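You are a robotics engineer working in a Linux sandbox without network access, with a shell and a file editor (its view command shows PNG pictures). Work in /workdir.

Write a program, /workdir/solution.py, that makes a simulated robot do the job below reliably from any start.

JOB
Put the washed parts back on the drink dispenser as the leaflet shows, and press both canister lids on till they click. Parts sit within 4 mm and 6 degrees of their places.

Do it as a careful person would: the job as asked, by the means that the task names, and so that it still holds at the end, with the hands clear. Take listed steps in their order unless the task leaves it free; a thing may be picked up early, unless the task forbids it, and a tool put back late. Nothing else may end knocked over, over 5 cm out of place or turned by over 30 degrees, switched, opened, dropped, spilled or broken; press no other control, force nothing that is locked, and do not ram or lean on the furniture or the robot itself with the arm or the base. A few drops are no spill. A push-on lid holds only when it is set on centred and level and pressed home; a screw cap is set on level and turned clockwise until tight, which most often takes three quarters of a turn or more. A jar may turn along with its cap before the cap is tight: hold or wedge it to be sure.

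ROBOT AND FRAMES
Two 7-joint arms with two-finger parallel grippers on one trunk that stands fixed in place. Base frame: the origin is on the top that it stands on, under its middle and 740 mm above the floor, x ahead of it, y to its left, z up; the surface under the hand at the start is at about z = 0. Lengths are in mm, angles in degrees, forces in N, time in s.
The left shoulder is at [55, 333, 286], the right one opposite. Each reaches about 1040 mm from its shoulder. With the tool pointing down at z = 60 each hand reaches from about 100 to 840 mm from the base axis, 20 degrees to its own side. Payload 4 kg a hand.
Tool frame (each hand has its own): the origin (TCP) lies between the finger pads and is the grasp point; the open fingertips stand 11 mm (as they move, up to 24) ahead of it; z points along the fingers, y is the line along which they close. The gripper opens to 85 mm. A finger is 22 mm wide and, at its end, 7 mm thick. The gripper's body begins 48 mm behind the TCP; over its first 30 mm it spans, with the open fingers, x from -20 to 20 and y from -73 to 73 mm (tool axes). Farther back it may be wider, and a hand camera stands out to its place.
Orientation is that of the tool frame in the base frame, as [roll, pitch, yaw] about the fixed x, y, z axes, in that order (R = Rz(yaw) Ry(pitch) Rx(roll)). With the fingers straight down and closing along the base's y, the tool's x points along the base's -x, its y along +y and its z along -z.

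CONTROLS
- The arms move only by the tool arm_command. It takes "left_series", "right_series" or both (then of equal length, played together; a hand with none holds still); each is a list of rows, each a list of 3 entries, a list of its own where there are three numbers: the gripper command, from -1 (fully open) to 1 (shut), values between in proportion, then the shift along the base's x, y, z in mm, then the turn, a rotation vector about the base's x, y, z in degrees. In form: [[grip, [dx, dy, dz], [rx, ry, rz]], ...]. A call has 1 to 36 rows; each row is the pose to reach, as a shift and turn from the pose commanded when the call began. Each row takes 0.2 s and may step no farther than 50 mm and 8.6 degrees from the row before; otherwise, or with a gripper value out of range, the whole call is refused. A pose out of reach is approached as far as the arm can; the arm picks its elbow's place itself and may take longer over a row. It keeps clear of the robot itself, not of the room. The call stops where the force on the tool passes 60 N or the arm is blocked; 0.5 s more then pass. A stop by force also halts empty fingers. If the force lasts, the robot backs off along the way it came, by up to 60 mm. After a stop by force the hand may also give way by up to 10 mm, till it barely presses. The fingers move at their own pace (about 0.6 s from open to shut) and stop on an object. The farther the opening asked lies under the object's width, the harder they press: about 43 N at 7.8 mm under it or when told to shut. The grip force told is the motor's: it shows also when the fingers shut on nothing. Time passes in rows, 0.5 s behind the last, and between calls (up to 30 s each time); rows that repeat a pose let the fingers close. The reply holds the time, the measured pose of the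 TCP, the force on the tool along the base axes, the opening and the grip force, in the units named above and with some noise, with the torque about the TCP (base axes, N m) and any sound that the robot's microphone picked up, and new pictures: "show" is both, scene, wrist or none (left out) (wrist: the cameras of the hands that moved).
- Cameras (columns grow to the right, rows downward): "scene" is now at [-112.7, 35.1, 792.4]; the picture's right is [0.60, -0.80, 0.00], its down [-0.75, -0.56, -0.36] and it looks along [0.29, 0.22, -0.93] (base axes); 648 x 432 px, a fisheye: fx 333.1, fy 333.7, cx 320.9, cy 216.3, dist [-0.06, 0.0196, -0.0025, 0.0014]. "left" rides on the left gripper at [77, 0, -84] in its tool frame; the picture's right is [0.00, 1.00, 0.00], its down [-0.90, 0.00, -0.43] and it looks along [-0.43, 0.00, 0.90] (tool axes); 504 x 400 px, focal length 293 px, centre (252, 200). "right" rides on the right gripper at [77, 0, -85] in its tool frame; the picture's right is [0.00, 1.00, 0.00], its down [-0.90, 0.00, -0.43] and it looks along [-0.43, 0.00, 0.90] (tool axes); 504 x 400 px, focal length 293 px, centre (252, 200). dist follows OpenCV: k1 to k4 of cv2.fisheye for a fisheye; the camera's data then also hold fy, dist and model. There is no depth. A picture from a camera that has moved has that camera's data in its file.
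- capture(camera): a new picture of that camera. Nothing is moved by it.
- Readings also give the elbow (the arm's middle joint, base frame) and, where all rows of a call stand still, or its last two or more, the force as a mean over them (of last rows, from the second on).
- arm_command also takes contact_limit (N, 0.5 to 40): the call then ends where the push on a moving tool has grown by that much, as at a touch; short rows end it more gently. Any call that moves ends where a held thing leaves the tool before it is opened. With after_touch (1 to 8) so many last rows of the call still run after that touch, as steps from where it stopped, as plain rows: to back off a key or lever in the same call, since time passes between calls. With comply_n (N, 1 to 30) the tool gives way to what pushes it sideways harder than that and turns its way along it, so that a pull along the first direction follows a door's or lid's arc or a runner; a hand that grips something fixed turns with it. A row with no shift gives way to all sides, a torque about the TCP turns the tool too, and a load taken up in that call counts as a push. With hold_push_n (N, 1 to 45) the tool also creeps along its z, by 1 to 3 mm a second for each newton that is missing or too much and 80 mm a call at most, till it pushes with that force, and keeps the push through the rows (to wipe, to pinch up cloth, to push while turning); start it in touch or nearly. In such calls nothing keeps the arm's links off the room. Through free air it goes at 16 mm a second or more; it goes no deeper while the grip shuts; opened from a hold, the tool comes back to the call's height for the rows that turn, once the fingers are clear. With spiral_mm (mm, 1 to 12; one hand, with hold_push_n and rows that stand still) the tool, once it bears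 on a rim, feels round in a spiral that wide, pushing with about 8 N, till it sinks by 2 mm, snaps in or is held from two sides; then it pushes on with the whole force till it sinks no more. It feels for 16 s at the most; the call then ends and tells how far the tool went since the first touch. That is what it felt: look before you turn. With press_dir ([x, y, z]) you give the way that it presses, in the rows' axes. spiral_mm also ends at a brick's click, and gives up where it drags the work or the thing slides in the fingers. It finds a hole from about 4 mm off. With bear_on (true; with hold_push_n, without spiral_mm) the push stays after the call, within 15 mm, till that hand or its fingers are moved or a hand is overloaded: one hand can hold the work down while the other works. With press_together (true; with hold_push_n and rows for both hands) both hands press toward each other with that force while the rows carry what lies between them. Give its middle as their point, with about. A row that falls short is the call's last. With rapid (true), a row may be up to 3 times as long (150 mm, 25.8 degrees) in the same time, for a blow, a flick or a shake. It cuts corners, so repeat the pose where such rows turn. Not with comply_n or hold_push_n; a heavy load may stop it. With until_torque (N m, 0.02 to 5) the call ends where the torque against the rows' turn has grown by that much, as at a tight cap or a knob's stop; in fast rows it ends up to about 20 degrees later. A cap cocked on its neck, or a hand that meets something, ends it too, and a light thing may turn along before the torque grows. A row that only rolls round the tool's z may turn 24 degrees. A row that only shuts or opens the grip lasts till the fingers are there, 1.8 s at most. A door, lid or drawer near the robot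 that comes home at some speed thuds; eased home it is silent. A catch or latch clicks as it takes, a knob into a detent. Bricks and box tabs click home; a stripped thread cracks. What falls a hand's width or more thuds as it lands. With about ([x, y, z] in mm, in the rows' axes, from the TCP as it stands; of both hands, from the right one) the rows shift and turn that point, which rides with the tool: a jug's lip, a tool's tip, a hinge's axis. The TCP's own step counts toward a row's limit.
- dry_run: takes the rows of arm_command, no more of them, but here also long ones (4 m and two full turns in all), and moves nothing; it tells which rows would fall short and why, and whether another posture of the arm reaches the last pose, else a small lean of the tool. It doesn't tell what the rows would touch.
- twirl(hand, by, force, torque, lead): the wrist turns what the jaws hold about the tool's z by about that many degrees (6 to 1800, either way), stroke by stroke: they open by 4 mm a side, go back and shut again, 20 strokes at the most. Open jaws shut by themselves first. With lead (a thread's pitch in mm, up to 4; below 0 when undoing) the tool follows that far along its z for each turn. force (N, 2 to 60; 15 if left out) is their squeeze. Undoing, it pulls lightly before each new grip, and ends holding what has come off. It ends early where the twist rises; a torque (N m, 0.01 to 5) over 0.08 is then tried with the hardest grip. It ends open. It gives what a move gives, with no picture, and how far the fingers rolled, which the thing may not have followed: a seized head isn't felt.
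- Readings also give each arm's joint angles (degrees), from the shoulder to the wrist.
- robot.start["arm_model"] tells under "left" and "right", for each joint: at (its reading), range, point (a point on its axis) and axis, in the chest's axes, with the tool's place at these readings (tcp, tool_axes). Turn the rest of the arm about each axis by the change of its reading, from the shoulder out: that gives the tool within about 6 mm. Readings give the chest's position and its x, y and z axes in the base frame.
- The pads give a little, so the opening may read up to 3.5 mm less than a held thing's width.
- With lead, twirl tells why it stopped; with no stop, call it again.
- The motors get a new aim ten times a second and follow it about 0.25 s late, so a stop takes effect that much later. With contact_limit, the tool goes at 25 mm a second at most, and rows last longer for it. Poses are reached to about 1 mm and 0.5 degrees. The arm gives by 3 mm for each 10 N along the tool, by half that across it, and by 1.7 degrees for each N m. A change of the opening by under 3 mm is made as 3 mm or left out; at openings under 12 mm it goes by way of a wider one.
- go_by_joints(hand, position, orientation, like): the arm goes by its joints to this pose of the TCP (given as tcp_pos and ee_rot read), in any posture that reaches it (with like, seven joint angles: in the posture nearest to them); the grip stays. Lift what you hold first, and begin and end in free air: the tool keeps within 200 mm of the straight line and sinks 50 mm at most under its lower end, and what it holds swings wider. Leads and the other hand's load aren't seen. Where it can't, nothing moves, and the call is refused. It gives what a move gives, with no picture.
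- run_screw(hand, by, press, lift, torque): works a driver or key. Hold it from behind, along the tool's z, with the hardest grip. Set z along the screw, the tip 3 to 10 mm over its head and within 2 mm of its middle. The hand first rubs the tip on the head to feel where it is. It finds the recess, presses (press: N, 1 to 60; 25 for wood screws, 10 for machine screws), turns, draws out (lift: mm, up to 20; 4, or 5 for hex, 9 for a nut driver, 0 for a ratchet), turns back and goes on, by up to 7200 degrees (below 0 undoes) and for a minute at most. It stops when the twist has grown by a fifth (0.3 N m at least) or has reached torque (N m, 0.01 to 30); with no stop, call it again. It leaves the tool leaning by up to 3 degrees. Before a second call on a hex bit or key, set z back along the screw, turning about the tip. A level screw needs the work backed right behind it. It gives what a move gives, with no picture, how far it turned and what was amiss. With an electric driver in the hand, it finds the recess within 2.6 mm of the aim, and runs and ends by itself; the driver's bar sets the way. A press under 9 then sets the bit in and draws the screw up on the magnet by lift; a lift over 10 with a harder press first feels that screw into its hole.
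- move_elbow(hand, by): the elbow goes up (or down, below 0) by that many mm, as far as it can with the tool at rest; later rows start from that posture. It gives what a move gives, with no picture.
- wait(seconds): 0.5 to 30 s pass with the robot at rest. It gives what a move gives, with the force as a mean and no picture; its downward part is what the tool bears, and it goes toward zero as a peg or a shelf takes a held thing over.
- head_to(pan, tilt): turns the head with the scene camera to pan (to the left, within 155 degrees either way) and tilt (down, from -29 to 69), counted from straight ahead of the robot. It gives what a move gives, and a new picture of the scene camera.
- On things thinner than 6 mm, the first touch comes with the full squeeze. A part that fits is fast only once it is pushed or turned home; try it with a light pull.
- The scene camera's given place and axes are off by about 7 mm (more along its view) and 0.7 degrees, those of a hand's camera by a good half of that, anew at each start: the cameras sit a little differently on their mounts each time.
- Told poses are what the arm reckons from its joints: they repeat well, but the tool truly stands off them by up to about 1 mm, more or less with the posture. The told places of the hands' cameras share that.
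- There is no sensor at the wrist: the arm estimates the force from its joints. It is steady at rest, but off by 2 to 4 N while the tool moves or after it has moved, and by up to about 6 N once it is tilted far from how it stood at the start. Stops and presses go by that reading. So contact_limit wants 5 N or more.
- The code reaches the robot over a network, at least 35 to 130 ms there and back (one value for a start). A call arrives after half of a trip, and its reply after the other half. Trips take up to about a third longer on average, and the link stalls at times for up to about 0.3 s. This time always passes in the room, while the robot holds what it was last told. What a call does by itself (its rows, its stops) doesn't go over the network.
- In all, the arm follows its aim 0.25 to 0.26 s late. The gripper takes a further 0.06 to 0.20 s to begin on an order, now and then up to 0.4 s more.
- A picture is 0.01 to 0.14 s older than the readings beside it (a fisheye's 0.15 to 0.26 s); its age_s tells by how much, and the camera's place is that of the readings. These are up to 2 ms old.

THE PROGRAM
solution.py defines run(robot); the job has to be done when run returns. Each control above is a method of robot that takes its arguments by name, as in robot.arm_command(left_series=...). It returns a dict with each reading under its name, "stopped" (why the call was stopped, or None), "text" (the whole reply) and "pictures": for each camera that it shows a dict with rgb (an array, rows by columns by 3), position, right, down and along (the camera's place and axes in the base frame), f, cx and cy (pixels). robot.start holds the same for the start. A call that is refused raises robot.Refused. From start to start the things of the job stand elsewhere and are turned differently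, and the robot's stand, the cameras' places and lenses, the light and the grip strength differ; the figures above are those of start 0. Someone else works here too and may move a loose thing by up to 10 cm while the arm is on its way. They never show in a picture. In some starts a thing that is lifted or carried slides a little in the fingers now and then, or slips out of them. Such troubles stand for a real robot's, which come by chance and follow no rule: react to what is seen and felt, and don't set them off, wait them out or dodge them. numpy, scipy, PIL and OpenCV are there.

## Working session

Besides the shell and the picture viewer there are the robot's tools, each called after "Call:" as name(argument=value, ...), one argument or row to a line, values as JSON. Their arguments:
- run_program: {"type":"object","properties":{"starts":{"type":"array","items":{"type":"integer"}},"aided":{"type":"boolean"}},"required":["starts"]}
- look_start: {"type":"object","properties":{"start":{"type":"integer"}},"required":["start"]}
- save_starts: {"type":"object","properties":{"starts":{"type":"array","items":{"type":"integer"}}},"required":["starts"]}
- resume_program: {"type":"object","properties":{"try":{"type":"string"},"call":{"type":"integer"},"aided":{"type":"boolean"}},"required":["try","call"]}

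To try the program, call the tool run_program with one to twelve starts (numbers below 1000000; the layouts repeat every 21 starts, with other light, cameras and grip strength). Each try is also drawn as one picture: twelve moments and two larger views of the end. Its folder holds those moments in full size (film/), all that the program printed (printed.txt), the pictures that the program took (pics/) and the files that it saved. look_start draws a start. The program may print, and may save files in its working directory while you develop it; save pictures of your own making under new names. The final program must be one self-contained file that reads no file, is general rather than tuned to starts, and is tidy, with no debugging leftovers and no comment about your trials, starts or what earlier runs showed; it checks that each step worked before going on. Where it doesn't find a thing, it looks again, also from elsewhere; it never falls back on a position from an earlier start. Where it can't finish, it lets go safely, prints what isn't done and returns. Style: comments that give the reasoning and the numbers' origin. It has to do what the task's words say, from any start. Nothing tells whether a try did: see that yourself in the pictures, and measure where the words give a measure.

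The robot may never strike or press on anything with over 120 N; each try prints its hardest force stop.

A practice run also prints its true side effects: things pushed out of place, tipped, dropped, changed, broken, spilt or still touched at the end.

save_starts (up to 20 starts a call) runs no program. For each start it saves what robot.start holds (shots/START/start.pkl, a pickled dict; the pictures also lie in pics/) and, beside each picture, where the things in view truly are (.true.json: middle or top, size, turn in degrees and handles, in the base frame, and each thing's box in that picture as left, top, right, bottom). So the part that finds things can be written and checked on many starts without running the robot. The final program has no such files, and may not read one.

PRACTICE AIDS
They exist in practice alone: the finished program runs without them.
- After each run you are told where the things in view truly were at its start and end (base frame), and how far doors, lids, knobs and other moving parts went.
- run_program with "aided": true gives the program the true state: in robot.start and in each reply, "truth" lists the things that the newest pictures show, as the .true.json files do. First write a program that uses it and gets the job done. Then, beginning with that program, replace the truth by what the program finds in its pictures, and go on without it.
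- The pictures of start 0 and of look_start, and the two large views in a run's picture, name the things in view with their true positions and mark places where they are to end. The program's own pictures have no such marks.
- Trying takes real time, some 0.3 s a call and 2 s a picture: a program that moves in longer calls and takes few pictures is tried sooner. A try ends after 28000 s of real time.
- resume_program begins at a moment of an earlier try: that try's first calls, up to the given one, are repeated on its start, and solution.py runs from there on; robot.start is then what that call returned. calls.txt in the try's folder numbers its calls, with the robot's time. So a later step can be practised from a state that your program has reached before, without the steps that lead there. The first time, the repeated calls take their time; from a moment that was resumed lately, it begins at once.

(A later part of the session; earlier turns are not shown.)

```bash
cd /workdir; ls; ls src; wc -l src/*; cat build.sh; cat src/a_geom* src/b_parts*
```

```text
__pycache__
build.sh
cal.pkl
dev.py
dims.json
explib.py
kin.py
layouts.pkl
meas.py
mont.py
pics
pk.py
runs
shots
solution.py
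src
start0
v
vis.py
a_geom.py
b_parts.py
c_arm.py
d_vision.py
e_plan.py
f_body.py
g_find.py
h_job.py
z_dev.py
  189 src/a_geom.py
  161 src/b_parts.py
   77 src/c_arm.py
  225 src/d_vision.py
  231 src/e_plan.py
  118 src/f_body.py
  209 src/g_find.py
  175 src/h_job.py
   58 src/z_dev.py
 1443 total
#!/bin/sh
cd /workdir
if [ "$1" = final ]; then cat src/[a-y]_*.py > solution.py; else cat src/[a-z]_*.py > solution.py; fi
python3 -m py_compile solution.py
"""Puts the washed parts back on the drink dispenser, in the order of its leaflet.

Every part has a small solid model. The models are found in the pictures by their edges, they keep
the arms clear of the room, and they are measured again in the hand just before a part is set down.
Lengths are in mm, angles in degrees, forces in N; poses are 4 x 4 matrices.
"""
import itertools
import re
from collections import namedtuple

import cv2
import numpy as np
from numpy.linalg import inv, norm
from scipy.sparse.csgraph import dijkstra
from scipy.spatial.transform import Rotation


class Trouble(Exception):
    """A step did not work out; the caller may look again and retry."""


# ---------------------------------------------------------------------------------- geometry

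def rot(axis, degrees):
    """Rotation matrices about x, y or z (axis 0, 1, 2), for one angle or an array of them."""
    angle = np.radians(degrees)
    i, j = (axis + 1) % 3, (axis + 2) % 3
    R = np.zeros(np.shape(angle) + (3, 3))
    R[..., axis, axis] = 1
    R[..., i, i] = R[..., j, j] = np.cos(angle)
    R[..., j, i] = np.sin(angle)
    R[..., i, j] = -np.sin(angle)
    return R


def pose(R, p=(0, 0, 0)):
    R, p = np.asarray(R, float), np.asarray(p, float)
    T = np.zeros(np.broadcast_shapes(R.shape[:-2], p.shape[:-1]) + (4, 4))
    T[..., :3, :3], T[..., :3, 3], T[..., 3, 3] = R, p, 1
    return T


def at(x=0, y=0, z=0, yaw=0):
    return pose(rot(2, yaw), np.stack(np.broadcast_arrays(x, y, z), -1))


def shifted(T, by):
    return pose(T[..., :3, :3], T[..., :3, 3] + by)


def apply(T, points):
    return points @ np.swapaxes(T[..., :3, :3], -1, -2) + T[..., None, :3, 3]


def nudge(six):
    """The pose for a shift and a rotation vector."""
    six = np.asarray(six, float)
    return pose(Rotation.from_rotvec(six[..., 3:], degrees=True).as_matrix(), six[..., :3])


def difference(A, B):
    """Shift and rotation vector that lead from pose A to pose B, in the axes they are given in."""
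    turn = Rotation.from_matrix(B[:3, :3] @ A[:3, :3].T).as_rotvec(degrees=True)
    return np.r_[B[:3, 3] - A[:3, 3], turn]


def yaw_of(T):
    return np.degrees(np.arctan2(T[1, 0], T[0, 0]))


def outline_distance(outline, xy):
    """Signed distance to a circle (x, y, radius) or a rectangle (x, y, width, depth)."""
    dx, dy = xy[..., 0] - outline[0], xy[..., 1] - outline[1]
    if len(outline) == 3:
        return np.hypot(dx, dy) - outline[2]
    return corner_distance(np.abs(dx) - outline[2] / 2, np.abs(dy) - outline[3] / 2)


def corner_distance(a, b):
    """Signed distance to the overlap of two regions at right angles, from the distances to each."""
    return np.hypot(np.maximum(a, 0), np.maximum(b, 0)) + np.minimum(np.maximum(a, b), 0)


Prism = namedtuple("Prism", "bottom top outline holes rounding", defaults=((), 0))


class Shape:
    """A solid made of upright prisms; these may have holes, and their outer edges may be rounded."""

    def __init__(self, *prisms, step=4.0):
        self.prisms = [Prism(z0, z1, np.array(outline, float), [np.array(hole, float) for hole in holes], rounding)
                       for z0, z1, outline, holes, rounding in itertools.starmap(Prism, prisms)]
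        self.step = step
        runs = [run for z0, z1, outline, holes, rounding in self.prisms for curve in (outline, *holes)
                for run in self._edge_runs(curve, z0, z1, rounding * (curve is outline))]
        points, tangents, rounding = (np.concatenate(part) for part in zip(*runs))
        # A true edge has solid in one or three of the four quadrants round it; seams have two or four.
        u = np.where(np.abs(tangents[:, 2:]) > 0.5, [1.0, 0, 0], [0, 0, 1.0])
        quadrants = np.array([(a * u, b * np.cross(tangents, u)) for a in (-1, 1) for b in (-1, 1)])
        solid = self.distance(points + 0.2 * quadrants.sum(1)) < 0
        true = solid.sum(0) % 2 == 1
        self.points, self.tangents = points[true], tangents[true]
        self.rounding = (rounding * (solid.sum(0) == 1))[true, None]
        self.faces = -quadrants[solid.argmax(0), :, np.arange(len(points))][true]  # outward normals
        low, high = self.points.min(0), self.points.max(0)
        self.middle, self.half = (low + high) / 2, (high - low) / 2
        # A thinned set of the edge points stands for the part in collision checks.
        self.hull = self.points[np.unique(np.round(self.points / 16), axis=0, return_index=True)[1]]

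    def _spread(self, length, trim=0, least=1):
        """Even shares of a length, with its ends left out."""
        count = max(least, round(length / self.step))
        return (trim + (np.arange(count) + 0.5) / count * (length - 2 * trim)) / length

    def _edge_runs(self, curve, z0, z1, rounding):
        if len(curve) == 3:
            turn = rot(2, 360 * self._spread(2 * np.pi * curve[2], least=10))
            return [(turn[..., 0] * curve[2] + [*curve[:2], z], turn[..., 1], np.full(len(turn), rounding))
                    for z in (z0, z1)]
        corners = curve[:2] + np.array([[-1, -1], [1, -1], [1, 1], [-1, 1]]) * curve[2:] / 2
        runs = []
        for a, b in zip(corners, np.roll(corners, 1, 0)):
            for start, end in (((*a, z0), (*b, z0)), ((*a, z1), (*b, z1)), ((*a, z0), (*a, z1))):
                way = np.subtract(end, start)
                along = self._spread(norm(way), min(rounding, norm(way) / 2))[:, None]
                runs.append((start + along * way, np.ones_like(along) * way / norm(way), np.full(len(along), rounding)))
        return runs

    def distance(self, points):
        nearest = np.inf
        for z0, z1, outline, holes, _ in self.prisms:
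            flat = outline_distance(outline, points)
            for hole in holes:
                flat = np.maximum(flat, -outline_distance(hole, points))
            rise = np.abs(points[..., 2] - (z0 + z1) / 2) - (z1 - z0) / 2
            nearest = np.minimum(nearest, corner_distance(flat, rise))
        return nearest

    def hides(self, points, eye, grow=-0.12):
        """Whether the solid, grown by a margin, lies between each point and the eye."""
        ray = eye - points
        ray[np.abs(ray) < 1e-9] = 1e-9
        hidden = np.zeros(len(points), bool)
        for z0, z1, outline, holes, _ in self.prisms:
            a, b = (z0 - grow - points[:, 2]) / ray[:, 2], (z1 + grow - points[:, 2]) / ray[:, 2]
            enter, leave = np.maximum(np.minimum(a, b), 0), np.minimum(np.maximum(a, b), 1)
            p, d = points[:, :2] - outline[:2], ray[:, :2]
            if len(outline) == 3:
                square = (d * d).sum(1)
                mid = -(p * d).sum(1) / square
                half = np.sqrt(np.maximum(mid ** 2 - ((p * p).sum(1) - (outline[2] + grow) ** 2) / square, 0))
                enter, leave = np.maximum(enter, mid - half), np.minimum(leave, mid + half)
            else:
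                a, b = (-outline[2:] / 2 - grow - p) / d, (outline[2:] / 2 + grow - p) / d
                enter = np.maximum(enter, np.minimum(a, b).max(1))
                leave = np.minimum(leave, np.maximum(a, b).min(1))
            hit = np.flatnonzero(leave > enter)
            for hole in holes:
                ends = points[hit] + np.stack([enter[hit], leave[hit]])[..., None] * ray[hit]
                hit = hit[outline_distance(hole, ends).max(0) > -grow]
            hidden[hit] = True
        return hidden

    def edges(self, eye):
        """Points and tangents of the edges, and of the outlines of round sides, that show from the eye.

        A rounded edge shows where the line of sight grazes it. Seen from the front it is only a soft
        change of shade, so its tangents are made short, which makes them count for less.
        """
        facing = (self.faces * (eye - self.points)[:, None]).sum(2)
        soft = (facing > 0).all(1, keepdims=True)
        normal = (np.where(soft, 1, np.abs(facing[:, ::-1]) + 1e-9)[..., None] * self.faces).sum(1)
        inward = self.rounding * (normal / norm(normal, axis=1, keepdims=True) - self.faces.sum(1))
        points, tangents = [self.points], [self.tangents / (1 + soft * self.rounding)]
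        for z0, z1, outline, _, rounding in self.prisms:
            if len(outline) == 3:
                dx, dy = eye[:2] - outline[:2]
                z = z0 + self._spread(z1 - z0, rounding) * (z1 - z0)
                for side in (-1, 1):
                    angle = np.arctan2(dy, dx) + side * np.arccos(outline[2] / max(outline[2], np.hypot(dx, dy)))
                    xy = outline[:2] + outline[2] * np.array([np.cos(angle), np.sin(angle)])
                    points.append(np.c_[np.tile(xy, (len(z), 1)), z])
                    tangents.append(np.tile([0, 0, 1.0], (len(z), 1)))
        points, tangents = np.concatenate(points), np.concatenate(tangents)
        shown = ~self.hides(points, eye)
        points[:len(inward)] += inward
        return points[shown], tangents[shown]


# ---------------------------------------------------------------------------------- the gripper and the parts

OPEN = 85.0
HALF_TURN, ANY_TURN = (0, 180), range(0, 360, 15)  # the turns that leave a part looking the same
DOWN = np.diag([-1.0, 1, -1])  # the tool with its fingers straight down, closing along y


def fingertip(width):
    """How far the fingertips stand ahead of the TCP: they ride on 57.5 mm links, 11 ahead when open."""
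    return np.sqrt(57.5 ** 2 - (width / 2 - 5.7) ** 2) - 33


def hand_balls(width):
    """Balls (x, y, z, radius) that fill the hand, in the tool frame, at an opening."""
    tip, half = fingertip(width), width / 2
    crank = np.radians(46 * (1 - width / OPEN))  # the linkage's outer crank swings 46 degrees in all
    knuckle = np.array([30.6 + 32 * np.cos(crank - 0.19), -83.5 + 32 * np.sin(crank - 0.19)])
    elbow = np.array([half + 22, tip - 51])
    finger = [(x, half + 3.5, tip - 3.5, 3.5) for x in (-8, 0, 8)]
    finger += [(x, half + r, tip - back, r) for back, r, xs in
               ((12, 6.5, (-5, 5)), (22, 9, (-3, 3)), (34, 12.5, (0,)), (47, 11, (-9, 9))) for x in xs]
    finger += [(x, *(elbow + share * (knuckle - elbow)), 11) for share in (0, 0.6, 1) for x in (-9, 9)]
    finger += [(0, 24, -70, 23)]
    half_body = [(x, 11, z, 8) for x in (-49, 72, 95) for z in (-90, -112)]  # cable block, camera
    half_body += [(59, 31, -152, 22)]  # sensor housing
    axis = [(0, 0, z, 42) for z in (-105, -140, -175, -210, -245, -280)] + [(55, 0, -152, 22), (50, 0, -110, 14)]
    one_side = np.array(finger + half_body, float)
    return np.concatenate([one_side, one_side * [1, -1, 1, 1], axis])


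def reaching(width):
    """Openings on the way to a grasp: shut on the part, and with 8 mm to spare on each side."""
    return [width, max(width + 16, 22)]


def parting(width):
    """Openings at a seat: shut on the part, and just free of it (the jaws take no opening under 12)."""
    return [width, max(width + 6, 14)]


Grasp = namedtuple("Grasp", "tool width cost")


def grasps(spots, yaws, low, width, cost=0, tilts=(0, -12, 12, -24, 24, -36, 36, -48, 48)):
    """Grasps in a part's frame, with the fingertips no lower than `low`.

    The hand may lean about its closing line; the pads (22 wide) then move over so that their lower
    corner still covers the spot. Upright grasps near the middle cost least.
    """
    found = []
    for (x, y), yaw, tilt in itertools.product(spots, yaws, tilts):
        R = rot(2, yaw) @ DOWN @ rot(1, tilt)
        tip = np.array([x + 11 * R[0, 2], y + 11 * R[1, 2], low + 11 * abs(R[2, 0])])
        along = abs(rot(2, yaw)[:2, 0] @ (x, y))
        found.append(Grasp(pose(R, tip - R[:, 2] * fingertip(width)), width, cost + abs(tilt) / 2 + along / 3))
    return found


class Kind:
    """What is known of a sort of thing: its solid, its colour, how it may be turned, and how it is taken."""

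    def __init__(self, name, shape, colour=None, least=0.4, turns=(0,), takes=(), stages=()):
        self.name, self.shape, self.colour, self.least, self.stages = name, shape, colour, least, stages
        self.turns = at(yaw=np.array(turns))
        # Yaws to try in a search: close enough that no edge is more than 3 mm from one of them.
        step = np.degrees(6 / norm(shape.half[:2]))
        self.yaws = [0] if turns is ANY_TURN else np.arange(0, 360 / len(turns), max(step, 3))
        self.takes = [grasp for grasp in takes if self.clears(grasp)]

    def clears(self, grasp):
        balls = hand_balls(reaching(grasp.width)[1])
        return (self.shape.distance(apply(grasp.tool, balls[:, :3])) - balls[:, 3]).min() > 1


def mirrored(*prisms):
    """The prisms, and their mirror images in x."""
    return [Prism(z0, z1, (side * outline[0], *outline[1:]), [(side * x, *rest) for x, *rest in holes], rounding)
            for z0, z1, outline, holes, rounding in itertools.starmap(Prism, prisms) for side in (-1, 1)]


# Colours, as the range of lightness, redness and blueness (logarithms, against the counter's).
PALE = np.array([(-0.8, -0.14, -0.17), (0.7, 0.16, 0.22)])
DARK = np.array([(-2.0, -0.15, -0.15), (-0.45, 0.13, 0.25)])
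BLUE = np.array([(-1.5, -1.2, 0.1), (0.3, -0.22, 0.8)])
BROWN = np.array([(-2.8, 0.12, -0.4), (-0.5, 0.7, 0)])
YELLOW = np.array([(-1.5, 0.1, -1.8), (0.2, 0.55, -0.42)])

# Sizes were measured on the parts' visible edges. Each frame has its origin under the middle of the
# part, and the axes that the part has on the dispenser: x to the right, y to the back. `stages` are the
# heights over its seat at which a part is about to enter something narrow, and is measured again.
DISPENSER = Kind("dispenser", Shape(
    (0, 12, (0, -1, 216, 216), (), 2.5), (12, 18, (0, -105, 174, 4), (), 0.8), (12, 165, (0, 55, 216, 104), (), 4),
    *mirrored((165, 173, (45, 55.5, 67, 93), [(45, 55.5, 61, 87)], 0.6), (12, 125, (98, -30.5, 20, 67), (), 1.5),
              (125, 139, (98, -32.5, 2.3))), step=6))
PAN = Kind("drip pan", Shape(
    (0, 2, (0, 0, 172, 102), (), 2.5), (2, 24, (0, 0, 172, 102), [(0, 0, 167, 97)], 1),
    *mirrored((2, 14, (80.75, 0, 5.5, 97))), step=5), DARK, 0.42, HALF_TURN,
    grasps([(x, -49.7) for x in (0, -20, 20, -40, 40, -58, 58)], HALF_TURN, 8, 2.5), (120, 12))
GRID = Kind("cup grid", Shape(
    (0, 2.5, (0, 0, 162, 92), [(11.2 * k, 0, 5, 80.4) for k in np.arange(-6.5, 7)]),
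    (2.5, 21, (0, 0, 12, 36), (), 2), step=7), PALE, 0.45, HALF_TURN,
    grasps([(0, y) for y in (0, -4, 4, -7, 7, -10, 10, -13, 13)], (90,), 6.5, 12), (16,))
BRIDGE = Kind("bowl bridge", Shape(
    (0, 8, (0, 0, 216, 56), [(x, 0, r) for x, r in ((-45, 19.4), (45, 19.4), (-98, 3.5), (98, 3.5))], 0.8),
    (8, 26, (0, 0, 12, 36), (), 2)), PALE, 0.34, HALF_TURN,
    grasps([(0, y) for y in (0, -7, 7)], (90,), 11, 12), (20,))
FUNNEL = Kind("mixing funnel", Shape(
    (0, 20, (0, 0, 17), [(0, 0, 12.9)], 1), (20, 26.6, (0, 0, 27), [(0, 0, 12.9)], 3),
    (26.6, 46, (0, 0, 27), [(0, 0, 24)]), step=3), PALE, 0.3, ANY_TURN,
    grasps([(0, 0)], (0,), 29, 54), (25,))
HOOD = Kind("steam hood", Shape(
    (0, 8, (0, 0, 23), [(0, 0, 12.7)]), (8, 18, (0, 0, 27), [(0, 0, 13)]), (19.6, 20, (0, 0, 25.2), [(0, 0, 13)]),
    step=3), BLUE, 0.4, ANY_TURN,
    grasps([(0, 0)], (0,), 9, 54), (13,))
ROTOR = Kind("powder rotor", Shape(
    (0, 4.5, (0, 0, 21)), (4.5, 73, (0, 0, 6)), (18.2, 39.2, (0, 0, 40, 3), (), 0.6),
    (18.2, 39.2, (0, 0, 3, 40), (), 0.6), step=3), PALE, 0.27, range(0, 360, 90),
    grasps([(0, 0)], (0,), 52, 12) + grasps([(0, 0)], (-15, 15), 52, 12, 4), (90, 17))
CANISTER = Shape(
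    (0, 5, (0, 0, 58, 84), (), 0.6), (5, 90, (0, 0, 58, 84), [(0, 0, 52, 78)], 0.6),
    (15, 30, (0, -69, 20, 54), (), 2), (5, 17, (0, 0, 2)))
CANISTER_TAKES = (grasps([(0, y) for y in (-3, -20, 15)], (90, -90), 66, 58)
                  + grasps([(0, -40.5), (0, 40.5)], HALF_TURN, 68, 3, 25))
COCOA = Kind("cocoa canister", CANISTER, BROWN, 0.35, (0,), CANISTER_TAKES, (13,))
MALT = Kind("malt canister", CANISTER, YELLOW, 0.35, (0,), CANISTER_TAKES, (13,))
LID = Kind("canister lid", Shape(
    (0, 7, (0, 0, 50, 76)), (7, 19, (0, 0, 58, 84), (), 2.5), step=3), DARK, 0.48, HALF_TURN,
    grasps([(0, y) for y in (0, -15, 15)], (90,), 9, 58), (12,))
# An A3 sheet that leans back on an easel; the solid's own z is the sheet's normal.
LEAFLET = Kind("leaflet", Shape((-3, 0, (0, 0, 420, 297)), step=10))
EASEL = pose(rot(0, 63), (0, -28.5, 132.5))

# The leaflet's steps: each part with its seat in the dispenser's frame.
STEPS = [(PAN, at(0, -50, 12)), (GRID, at(0, -50, 26)), (BRIDGE, at(0, -32.5, 125)),
         (FUNNEL, at(-45, -32.5, 113)), (FUNNEL, at(45, -32.5, 113)),
         (HOOD, at(-45, -32.5, 151)), (HOOD, at(45, -32.5, 151)),
         (COCOA, at(-45, 55.5, 165)), (MALT, at(45, 55.5, 165)),
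         (ROTOR, at(-45, 55.5, 170)), (ROTOR, at(45, 55.5, 170)),
         (LID, at(-45, 55.5, 248)), (LID, at(45, 55.5, 248))]
RESTS_ON = {GRID: [PAN], FUNNEL: [BRIDGE], HOOD: [FUNNEL], ROTOR: [COCOA, MALT], LID: [COCOA, MALT]}


class Thing:
    """One object: its kind and its pose (in the base frame, or in the tool frame while a hand holds it)."""

    def __init__(self, kind, T):
        self.kind, self.shape, self.T = kind, kind.shape, T
        self.seat = None

    def overlaps(self, other):
        return any(a.shape.distance(apply(inv(a.T) @ b.T, b.shape.hull)).min() < 2
                   for a, b in ((self, other), (other, self)))


def pads(width, tool):
    """The two finger pads as a thing."""
    tip = fingertip(width)
    boxes = [(tip - 37.5, tip - 2, (0, side * (width + 7) / 2, 22, 7)) for side in (-1, 1)]
    return Thing(Kind("pads", Shape(*boxes, step=2)), tool)
```

```bash
cd /workdir; cat src/c_arm* src/e_plan*
```

```text
# ---------------------------------------------------------------------------------- the robot's body

def row_of_balls(start, end, radius, count):
    centres = np.linspace(start, end, count)
    return np.c_[centres, np.full(count, radius)]


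# The head's post: its foot, the flat bar on that, the leaning rod, and the head itself.
HEAD_POST = np.concatenate([
    row_of_balls((0, 0, 10), (0, 0, 70), 54, 3), row_of_balls((-110, 0, 115), (50, 0, 115), 34, 6),
    row_of_balls((0, 0, 130), (-160, 0, 790), 30, 20), [(-160, 0, 800, 110)]])


class Arm:
    """Closed-form kinematics of one seven-joint arm, with its sizes taken from the robot's own model."""

    def __init__(self, start, side):
        model = start["arm_model"][side]
        points = np.array(model["point"] + [model["tcp"]]) + start["chest position"]
        axes = np.array(model["axis"])
        for i, angle in enumerate(model["at"]):  # turn every joint back to zero: the arm then stands upright
            R = Rotation.from_rotvec(-axes[i] / norm(axes[i]) * angle, degrees=True).as_matrix()
            points[i + 1:] = (points[i + 1:] - points[i]) @ R.T + points[i]
            axes[i + 1:] = axes[i + 1:] @ R.T
        self.sign = np.sign(axes[:, 1] + axes[:, 2])
        self.shoulder = np.array([*points[0, :2], points[1, 2]])
        self.offsets = np.diff(points[[0, 2, 6], 1])
        self.lengths = np.diff(points[[1, 3, 5, 7], 2])
        self.low, self.high = np.array(model["range"]).T
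        self.column = row_of_balls(self.shoulder * [1, 1, 0], self.shoulder, 46, 15)

    def forward(self, q):
        """The tool's pose, and balls that fill the links from the shoulder (first 10) to the wrist."""
        t = np.moveaxis(np.asarray(q) * self.sign, -1, 0)
        upper = rot(2, t[0]) @ rot(1, t[1])
        fore = upper @ rot(2, t[2]) @ rot(1, t[3])
        wrist_joint = fore @ rot(2, t[4])
        R = wrist_joint @ rot(1, t[5]) @ rot(2, t[6] + 180)
        elbow = self.shoulder + upper @ [0, self.offsets[0], self.lengths[0]]
        wrist = elbow + fore @ [0, self.offsets[1], self.lengths[1]]
        centres = [self.shoulder + k * upper[..., 1] for k in (-18, 18)]
        centres += [self.shoulder + k * (elbow - self.shoulder) for k in np.arange(1, 9) / 9]
        centres += [elbow + k * fore[..., 1] for k in (-20, 20)]
        centres += [elbow + k * (wrist - elbow) for k in np.arange(1, 6) / 6]
        centres += [wrist + k * wrist_joint[..., 1] for k in (-14, 14)]
        return pose(R, wrist + R[..., 2] * self.lengths[2]), np.stack(centres, -2)

    LINK_RADII = np.array([48] * 2 + [52] * 8 + [50] * 7 + [42] * 2, float)

    def inverse(self, T, swivel):
        """Joint angles for tool poses, with the third joint (the elbow's swivel) given; NaN out of reach."""
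        (a, b), (L1, L2, L3) = self.offsets, self.lengths
        d = T[..., :3, 3] - T[..., :3, 2] * L3 - self.shoulder
        t3 = np.radians(swivel * self.sign[2]) + 0 * d[..., 0]
        c3, s3 = np.cos(t3), np.sin(t3)
        A, B = 2 * L1 * L2, 2 * a * L2 * s3
        C = (d ** 2).sum(-1) - a * a - b * b - L1 * L1 - L2 * L2 - 2 * a * b * c3
        with np.errstate(invalid="ignore"):
            t4 = np.arctan2(B, A) + np.arccos(C / np.hypot(A, B))
            vx, vy = L2 * np.sin(t4) * c3 - b * s3, a + L2 * np.sin(t4) * s3 + b * c3
            out = np.sqrt(d[..., 0] ** 2 + d[..., 1] ** 2 - vy ** 2)
        t1 = np.arctan2(d[..., 1], d[..., 0]) - np.arctan2(vy, out)
        t2 = np.arctan2(out, d[..., 2]) - np.arctan2(vx, L1 + L2 * np.cos(t4))
        t = list(np.degrees([t1, t2, t3, t4]))
        M = np.swapaxes(rot(2, t[0]) @ rot(1, t[1]) @ rot(2, t[2]) @ rot(1, t[3]), -1, -2) @ T[..., :3, :3]
        k = np.where(M[..., 0, 2] >= 0, 1, -1)  # of the wrist's two solutions, the one with less twist
        t += list(np.degrees([np.arctan2(k * M[..., 1, 2], k * M[..., 0, 2]),
                              k * np.arccos(np.clip(M[..., 2, 2], -1, 1)),
                              np.arctan2(k * M[..., 2, 1], -k * M[..., 2, 0]) - np.pi]))
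        return (np.stack(t, -1) * self.sign + 180) % 360 - 180

    def spare(self, q):
        """Degrees left to the nearest joint limit; an elbow within 12 of straight counts as a limit."""
        left = np.minimum(q - self.low, self.high - q).min(-1)
        return np.nan_to_num(np.minimum(left, q[..., 3] - 12), nan=-99)


# ---------------------------------------------------------------------------------- planning

# The room round the dispenser, in its frame: the wall on its left, the window behind it, and the
# counter on its right, which belongs to other work and is not examined, so the hands stay above it.
WALL_X, WINDOW_Y, OTHER_WORK_X, OTHER_WORK_Z = -640, 495, 720, 270
SWIVELS = np.array([0, -25, 25, -50, 50, -80, 80])
LEVERS = np.array([12, 12, 8, 9, 5, 5, 2.5])  # mm that a degree of each joint moves the hand, at most
FAR = 40.0  # gaps wider than this need not be known exactly

# Gaps to keep: to things, to the robot itself, and above the counter. Slow straight moves may pass
# closely (the robot's own guard stops at 7 by these balls); joint moves stray, and pass over parts
# that may have been moved unseen (up to 90 tall).
CLOSE, WIDE, GATE = np.array([2, 7, 3]), np.array([15, 17, 100]), np.array([20, 21, 108])

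Way = namedtuple("Way", "cost tools joints")  # a straight-line path, from a working pose out to free air
Plan = namedtuple("Plan", "cost hand thing grasp take put")


class Hand:
    """One arm: its kinematics, its latest readings, the opening asked of it, and what it holds."""

    def __init__(self, start, side):
        self.side, self.arm, self.mount = side, Arm(start, side), Mount()
        self.opening, self.load, self.other = OPEN, None, None
        self.read(start)
        self.sight = inv(self.tool) @ told_pose(start["pictures"][side])  # the camera in the tool frame

    def read(self, reply):
        self.q = np.array(reply[f"{self.side}_joint angles"])
        R = Rotation.from_euler("xyz", reply[f"{self.side}_ee_rot"], degrees=True).as_matrix()
        self.tool = pose(R, reply[f"{self.side}_tcp_pos"])
        self.width = float(np.clip(reply[f"{self.side}_gripper_width"], 0, OPEN))
        self.force = np.array(reply[f"{self.side}_wrist_force"])

    def balls(self, q=None, widths=None):
        """Centres and radii of the links and the hand, for one posture or many."""
        tool, links = self.arm.forward(self.q if q is None else q)
        hand = np.unique(np.concatenate([hand_balls(w) for w in widths or [self.width]]), axis=0)
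        return np.concatenate([links, apply(tool, hand[:, :3])], -2), np.r_[Arm.LINK_RADII, hand[:, 3]]

    def body(self):
        return np.r_[self.arm.column, np.c_[self.balls()]]


def sweep(a, b, step):
    """Postures on the straight joint move from a to b, so that the hand moves by `step` mm at most."""
    return np.linspace(a, b, int(np.abs(b - a) @ LEVERS / step) + 2)


def ball_gaps(centres, radii, balls):
    """For each posture, the least gap between its balls and a fixed set."""
    gaps = np.full(centres.shape[:2], FAR)
    for group in np.array_split(balls, len(balls) // 12 + 1):
        low, high = group[:, :3].min(0), group[:, :3].max(0)
        near = (np.abs(centres - (low + high) / 2) < (high - low) / 2 + group[:, 3].max() + 100).all(-1)
        apart = norm(centres[near][:, None] - group[:, :3], axis=-1) - group[:, 3]
        gaps[near] = np.minimum(gaps[near], apart.min(1) - np.broadcast_to(radii, near.shape)[near])
    return gaps.min(1)


class Room:
    """The things known so far, and the search for postures and paths that keep clear of them."""

    def __init__(self):
        self.things, self.dispenser = [], None
        self.floor = 175  # till the counter has been looked over, paths also clear the 265 mm leaflet

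    def distance(self, points, radii, without=None):
        """Gap from each ball to the nearest wall or thing."""
        radii = np.broadcast_to(radii, points.shape[:-1])
        gaps = np.full(radii.shape, FAR)
        if self.dispenser:
            x, y, z = np.moveaxis(apply(inv(self.dispenser.T), points), -1, 0)
            walls = np.minimum(x - WALL_X, WINDOW_Y - y)
            other_work = corner_distance(np.maximum(OTHER_WORK_X - x, -100 - y), z - OTHER_WORK_Z)
            gaps = np.minimum(gaps, np.minimum(walls, other_work) - radii)
        low = points[..., 2] - radii < 280 + FAR  # nothing on the counter is taller
        points, radii, least = points[low], radii[low], gaps[low]
        for thing in self.things:
            if thing is not without:
                local = apply(inv(thing.T), points)
                near = (np.abs(local - thing.shape.middle) - thing.shape.half).max(1) - radii < least
                if near.any():
                    least[near] = np.minimum(least[near], thing.shape.distance(local[near]) - radii[near])
        gaps[low] = least
        return gaps

    def gaps(self, hand, q, widths, load=None, without=None, whole=False):
        """For each posture: the gaps to things, to the robot itself, and to the counter.

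        Of the other arm only the fixed column and the shoulder count unless `whole`, as it can be moved.
        """
        centres, radii = hand.balls(q, widths)
        upper_arm = centres[:, :10]
        if load is not None:
            carried = apply(hand.arm.forward(q)[0] @ load.T, load.shape.hull)
            centres, radii = np.concatenate([centres, carried], 1), np.r_[radii, np.zeros(carried.shape[1])]
        things = self.distance(centres, radii, without).min(1)
        other = hand.other.body() if whole else np.r_[hand.other.arm.column, [[*hand.other.arm.shoulder, 54]]]
        robot = np.minimum(ball_gaps(centres, radii, np.r_[HEAD_POST, other]),
                           ball_gaps(centres[:, 17:], radii[17:], hand.arm.column))
        own = norm(centres[:, 17:, None] - upper_arm[:, None, [0, 1, 3, 5]], axis=-1).min(-1) - radii[17:] - 52
        return np.c_[things, np.minimum(robot, own.min(1)), (centres[..., 2] - radii)[:, 10:].min(1) - self.floor]

    def postures(self, hand, tools, widths, without=None, margins=CLOSE):
        """For each tool pose and swivel: the joint angles, and a cost that is infinite where they won't do."""
        q = hand.arm.inverse(tools[..., None, :, :], SWIVELS)
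        spare = hand.arm.spare(q)
        cost = np.full(spare.shape, np.inf)
        for k in range(len(SWIVELS)):  # wider swivels only where narrower ones left something to wish for
            todo = (spare[..., k] > 3) & (cost.min(-1) > 5 + abs(SWIVELS[k]) / 5)
            if todo.any():
                room = self.gaps(hand, q[..., k, :][todo], widths, None, without) - margins
                squeeze = np.maximum(10 - room[:, :2], 0).sum(1) + np.maximum(12 - spare[..., k][todo], 0)
                cost[..., k][todo] = np.where(room.min(1) >= 0, abs(SWIVELS[k]) / 5 + 1.5 * squeeze, np.inf)
        return q, cost

    def way_out(self, hand, q, widths, load=None, rise=0, without=None):
        """A path of small straight steps from a posture to free air, the first `rise` mm straight up."""
        ring = rot(2, np.arange(0, 360, 30))[..., 0]
        headings = np.r_[[[0, 0, 1]], ring * 0.25 + [0, 0, 0.97], ring * 0.7 + [0, 0, 0.7], ring]
        tools, joints = [hand.arm.forward(q)[0]], [q]
        room = self.gaps(hand, q[None], widths, load, without)[0]
        while (room < GATE).any():
            risen = tools[-1][2, 3] - tools[0][2, 3]
            steps = headings[:1] * min(12, rise - risen) if risen < rise - 0.1 else headings * 12
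            nexts = shifted(tools[-1], steps)
            q = hand.arm.inverse(nexts, joints[0][2])
            ok = (hand.arm.spare(q) > 2) & (np.abs(q - joints[-1]).max(1) < 15)
            if len(tools) > 34 or not ok.any():
                return None
            nexts, q, steps = nexts[ok], q[ok], steps[ok]
            empty, laden = (self.gaps(hand, q, widths, carried, without) for carried in (None, load))
            upward = steps[:, 2] == norm(steps, axis=1)  # a part may slide up along what it sat in
            allowed = (empty >= np.minimum(CLOSE, room)).all(1) & (upward | (laden >= CLOSE + [4, 0, 0]).all(1))
            worth = np.minimum(laden - GATE, 0) @ [1, 1, 0] * 0.5 * (room[2] > GATE[2] - 30) + steps[:, 2] + upward
            if not allowed.any():
                return None
            best = np.argmax(np.where(allowed, worth, -np.inf))
            tools.append(nexts[best])
            joints.append(q[best])
            room = laden[best]
        return Way(len(tools) / 2, tools, joints)

    def best_way(self, hand, q, cost, widths, load, rise, without=None):
        """The cheapest of a grasp's postures from which there is a way out, or None."""
        for index in np.argsort(cost, axis=None)[:4]:
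            index = np.unravel_index(index, cost.shape)
            way = np.isfinite(cost[index]) and self.way_out(hand, q[index], widths, load, rise, without)
            if way:
                return way._replace(cost=way.cost + cost[index])
        return None

    def waypoints(self, hand, heights=(240, 340, 440)):
        """Postures with the fingers down, all round the arm's column."""
        radius, bearing, z = (a.ravel() for a in np.meshgrid([270, 390, 520], np.arange(-168, 169, 21), heights))
        outward = rot(2, bearing)
        q = hand.arm.inverse(pose(outward @ DOWN, outward[..., 0] * radius[:, None] + hand.arm.shoulder * [1, 1, 0]
                                  + z[:, None] * [0, 0, 1]), 0)
        q[:, 6] = hand.q[6]
        return q[hand.arm.spare(q) > 0]

    def route(self, hand, goal, whole):
        """Postures that lead to a goal by straight joint moves, or None (a lazily checked road map)."""
        def gaps(q):
            return self.gaps(hand, q, [hand.width], hand.load, whole=whole)

        margins = np.minimum(WIDE, gaps(np.array([hand.q, goal])).min(0) - 1)

        def free(a, b):
            q = sweep(a, b, 30)
            return all((gaps(part) >= margins).all() for part in (q[2::5], q) if len(part))

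        if free(hand.q, goal):
            return goal[None]
        nodes = self.waypoints(hand)
        nodes = np.r_[nodes, np.c_[nodes[:, :6], np.full(len(nodes), goal[6])]]
        nodes = np.r_[[hand.q, goal], nodes[(gaps(nodes) >= GATE).all(1)]]
        lengths = norm((nodes[:, None] - nodes) * LEVERS, axis=-1) + 80
        lengths[0, 1] = lengths[1, 0] = 0  # zero stands for no road
        checked = set()
        for _ in range(400):
            before = dijkstra(lengths, indices=1, return_predecessors=True)[1]
            if before[0] < 0:
                break
            path = [0]
            while path[-1] != 1:
                path.append(before[path[-1]])
            for a, b in zip(path, path[1:]):
                if (a, b) not in checked and not free(nodes[a], nodes[b]):
                    lengths[a, b] = lengths[b, a] = 0
                    break
                checked.add((a, b))
            else:
                return nodes[path[1:]]
        return None

    def way_to(self, hand, load, goal, width, rise):
        """The best way for a hand that holds a load to bring it to a goal, or None."""
        tools = goal @ load.kind.turns @ inv(load.T)
        q, cost = self.postures(hand, tools, parting(width))
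        cost += np.nan_to_num(np.abs(q[..., 6] - hand.q[6])) / 60
        return self.best_way(hand, q, cost, parting(width), load, rise)

    def transfer(self, hand, thing, goal, rise):
        """The best plan by which this hand takes a thing to a goal, or None."""
        kind = thing.kind
        holds = np.array([grasp.tool for grasp in kind.takes])
        ends = [T @ kind.turns @ holds[:, None] for T in (goal, thing.T)]
        q = np.zeros((2, len(holds), len(kind.turns), len(SWIVELS), 7))
        cost = np.full(q.shape[:-1], np.inf)
        for width in {grasp.width for grasp in kind.takes}:
            todo = np.array([grasp.width == width for grasp in kind.takes])
            for end, widths in enumerate((parting(width), reaching(width))):
                if todo.any():
                    q[end, todo], cost[end, todo] = self.postures(hand, ends[end][todo], widths, thing)
                    todo &= np.isfinite(cost[end]).any((1, 2))
        cost += np.nan_to_num(np.abs(q[..., 6] - hand.q[6])) / 60  # rather not roll the wrist far
        totals = cost.min((2, 3)).sum(0) + [grasp.cost for grasp in kind.takes]
        lift = 30 if thing.T[2, 3] < 5 else kind.stages[0]  # it may have to be taken out of its seat again
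        for i in np.argsort(totals)[:10]:
            if np.isfinite(totals[i]):
                grasp = kind.takes[i]
                load = Thing(kind, inv(grasp.tool))
                put = self.best_way(hand, q[0, i], cost[0, i], parting(grasp.width), load, rise, thing)
                take = put and self.best_way(hand, q[1, i], cost[1, i], reaching(grasp.width), load, lift, thing)
                if take:
                    return Plan(grasp.cost + put.cost + take.cost, hand, thing, grasp, take, put)
        return None
```

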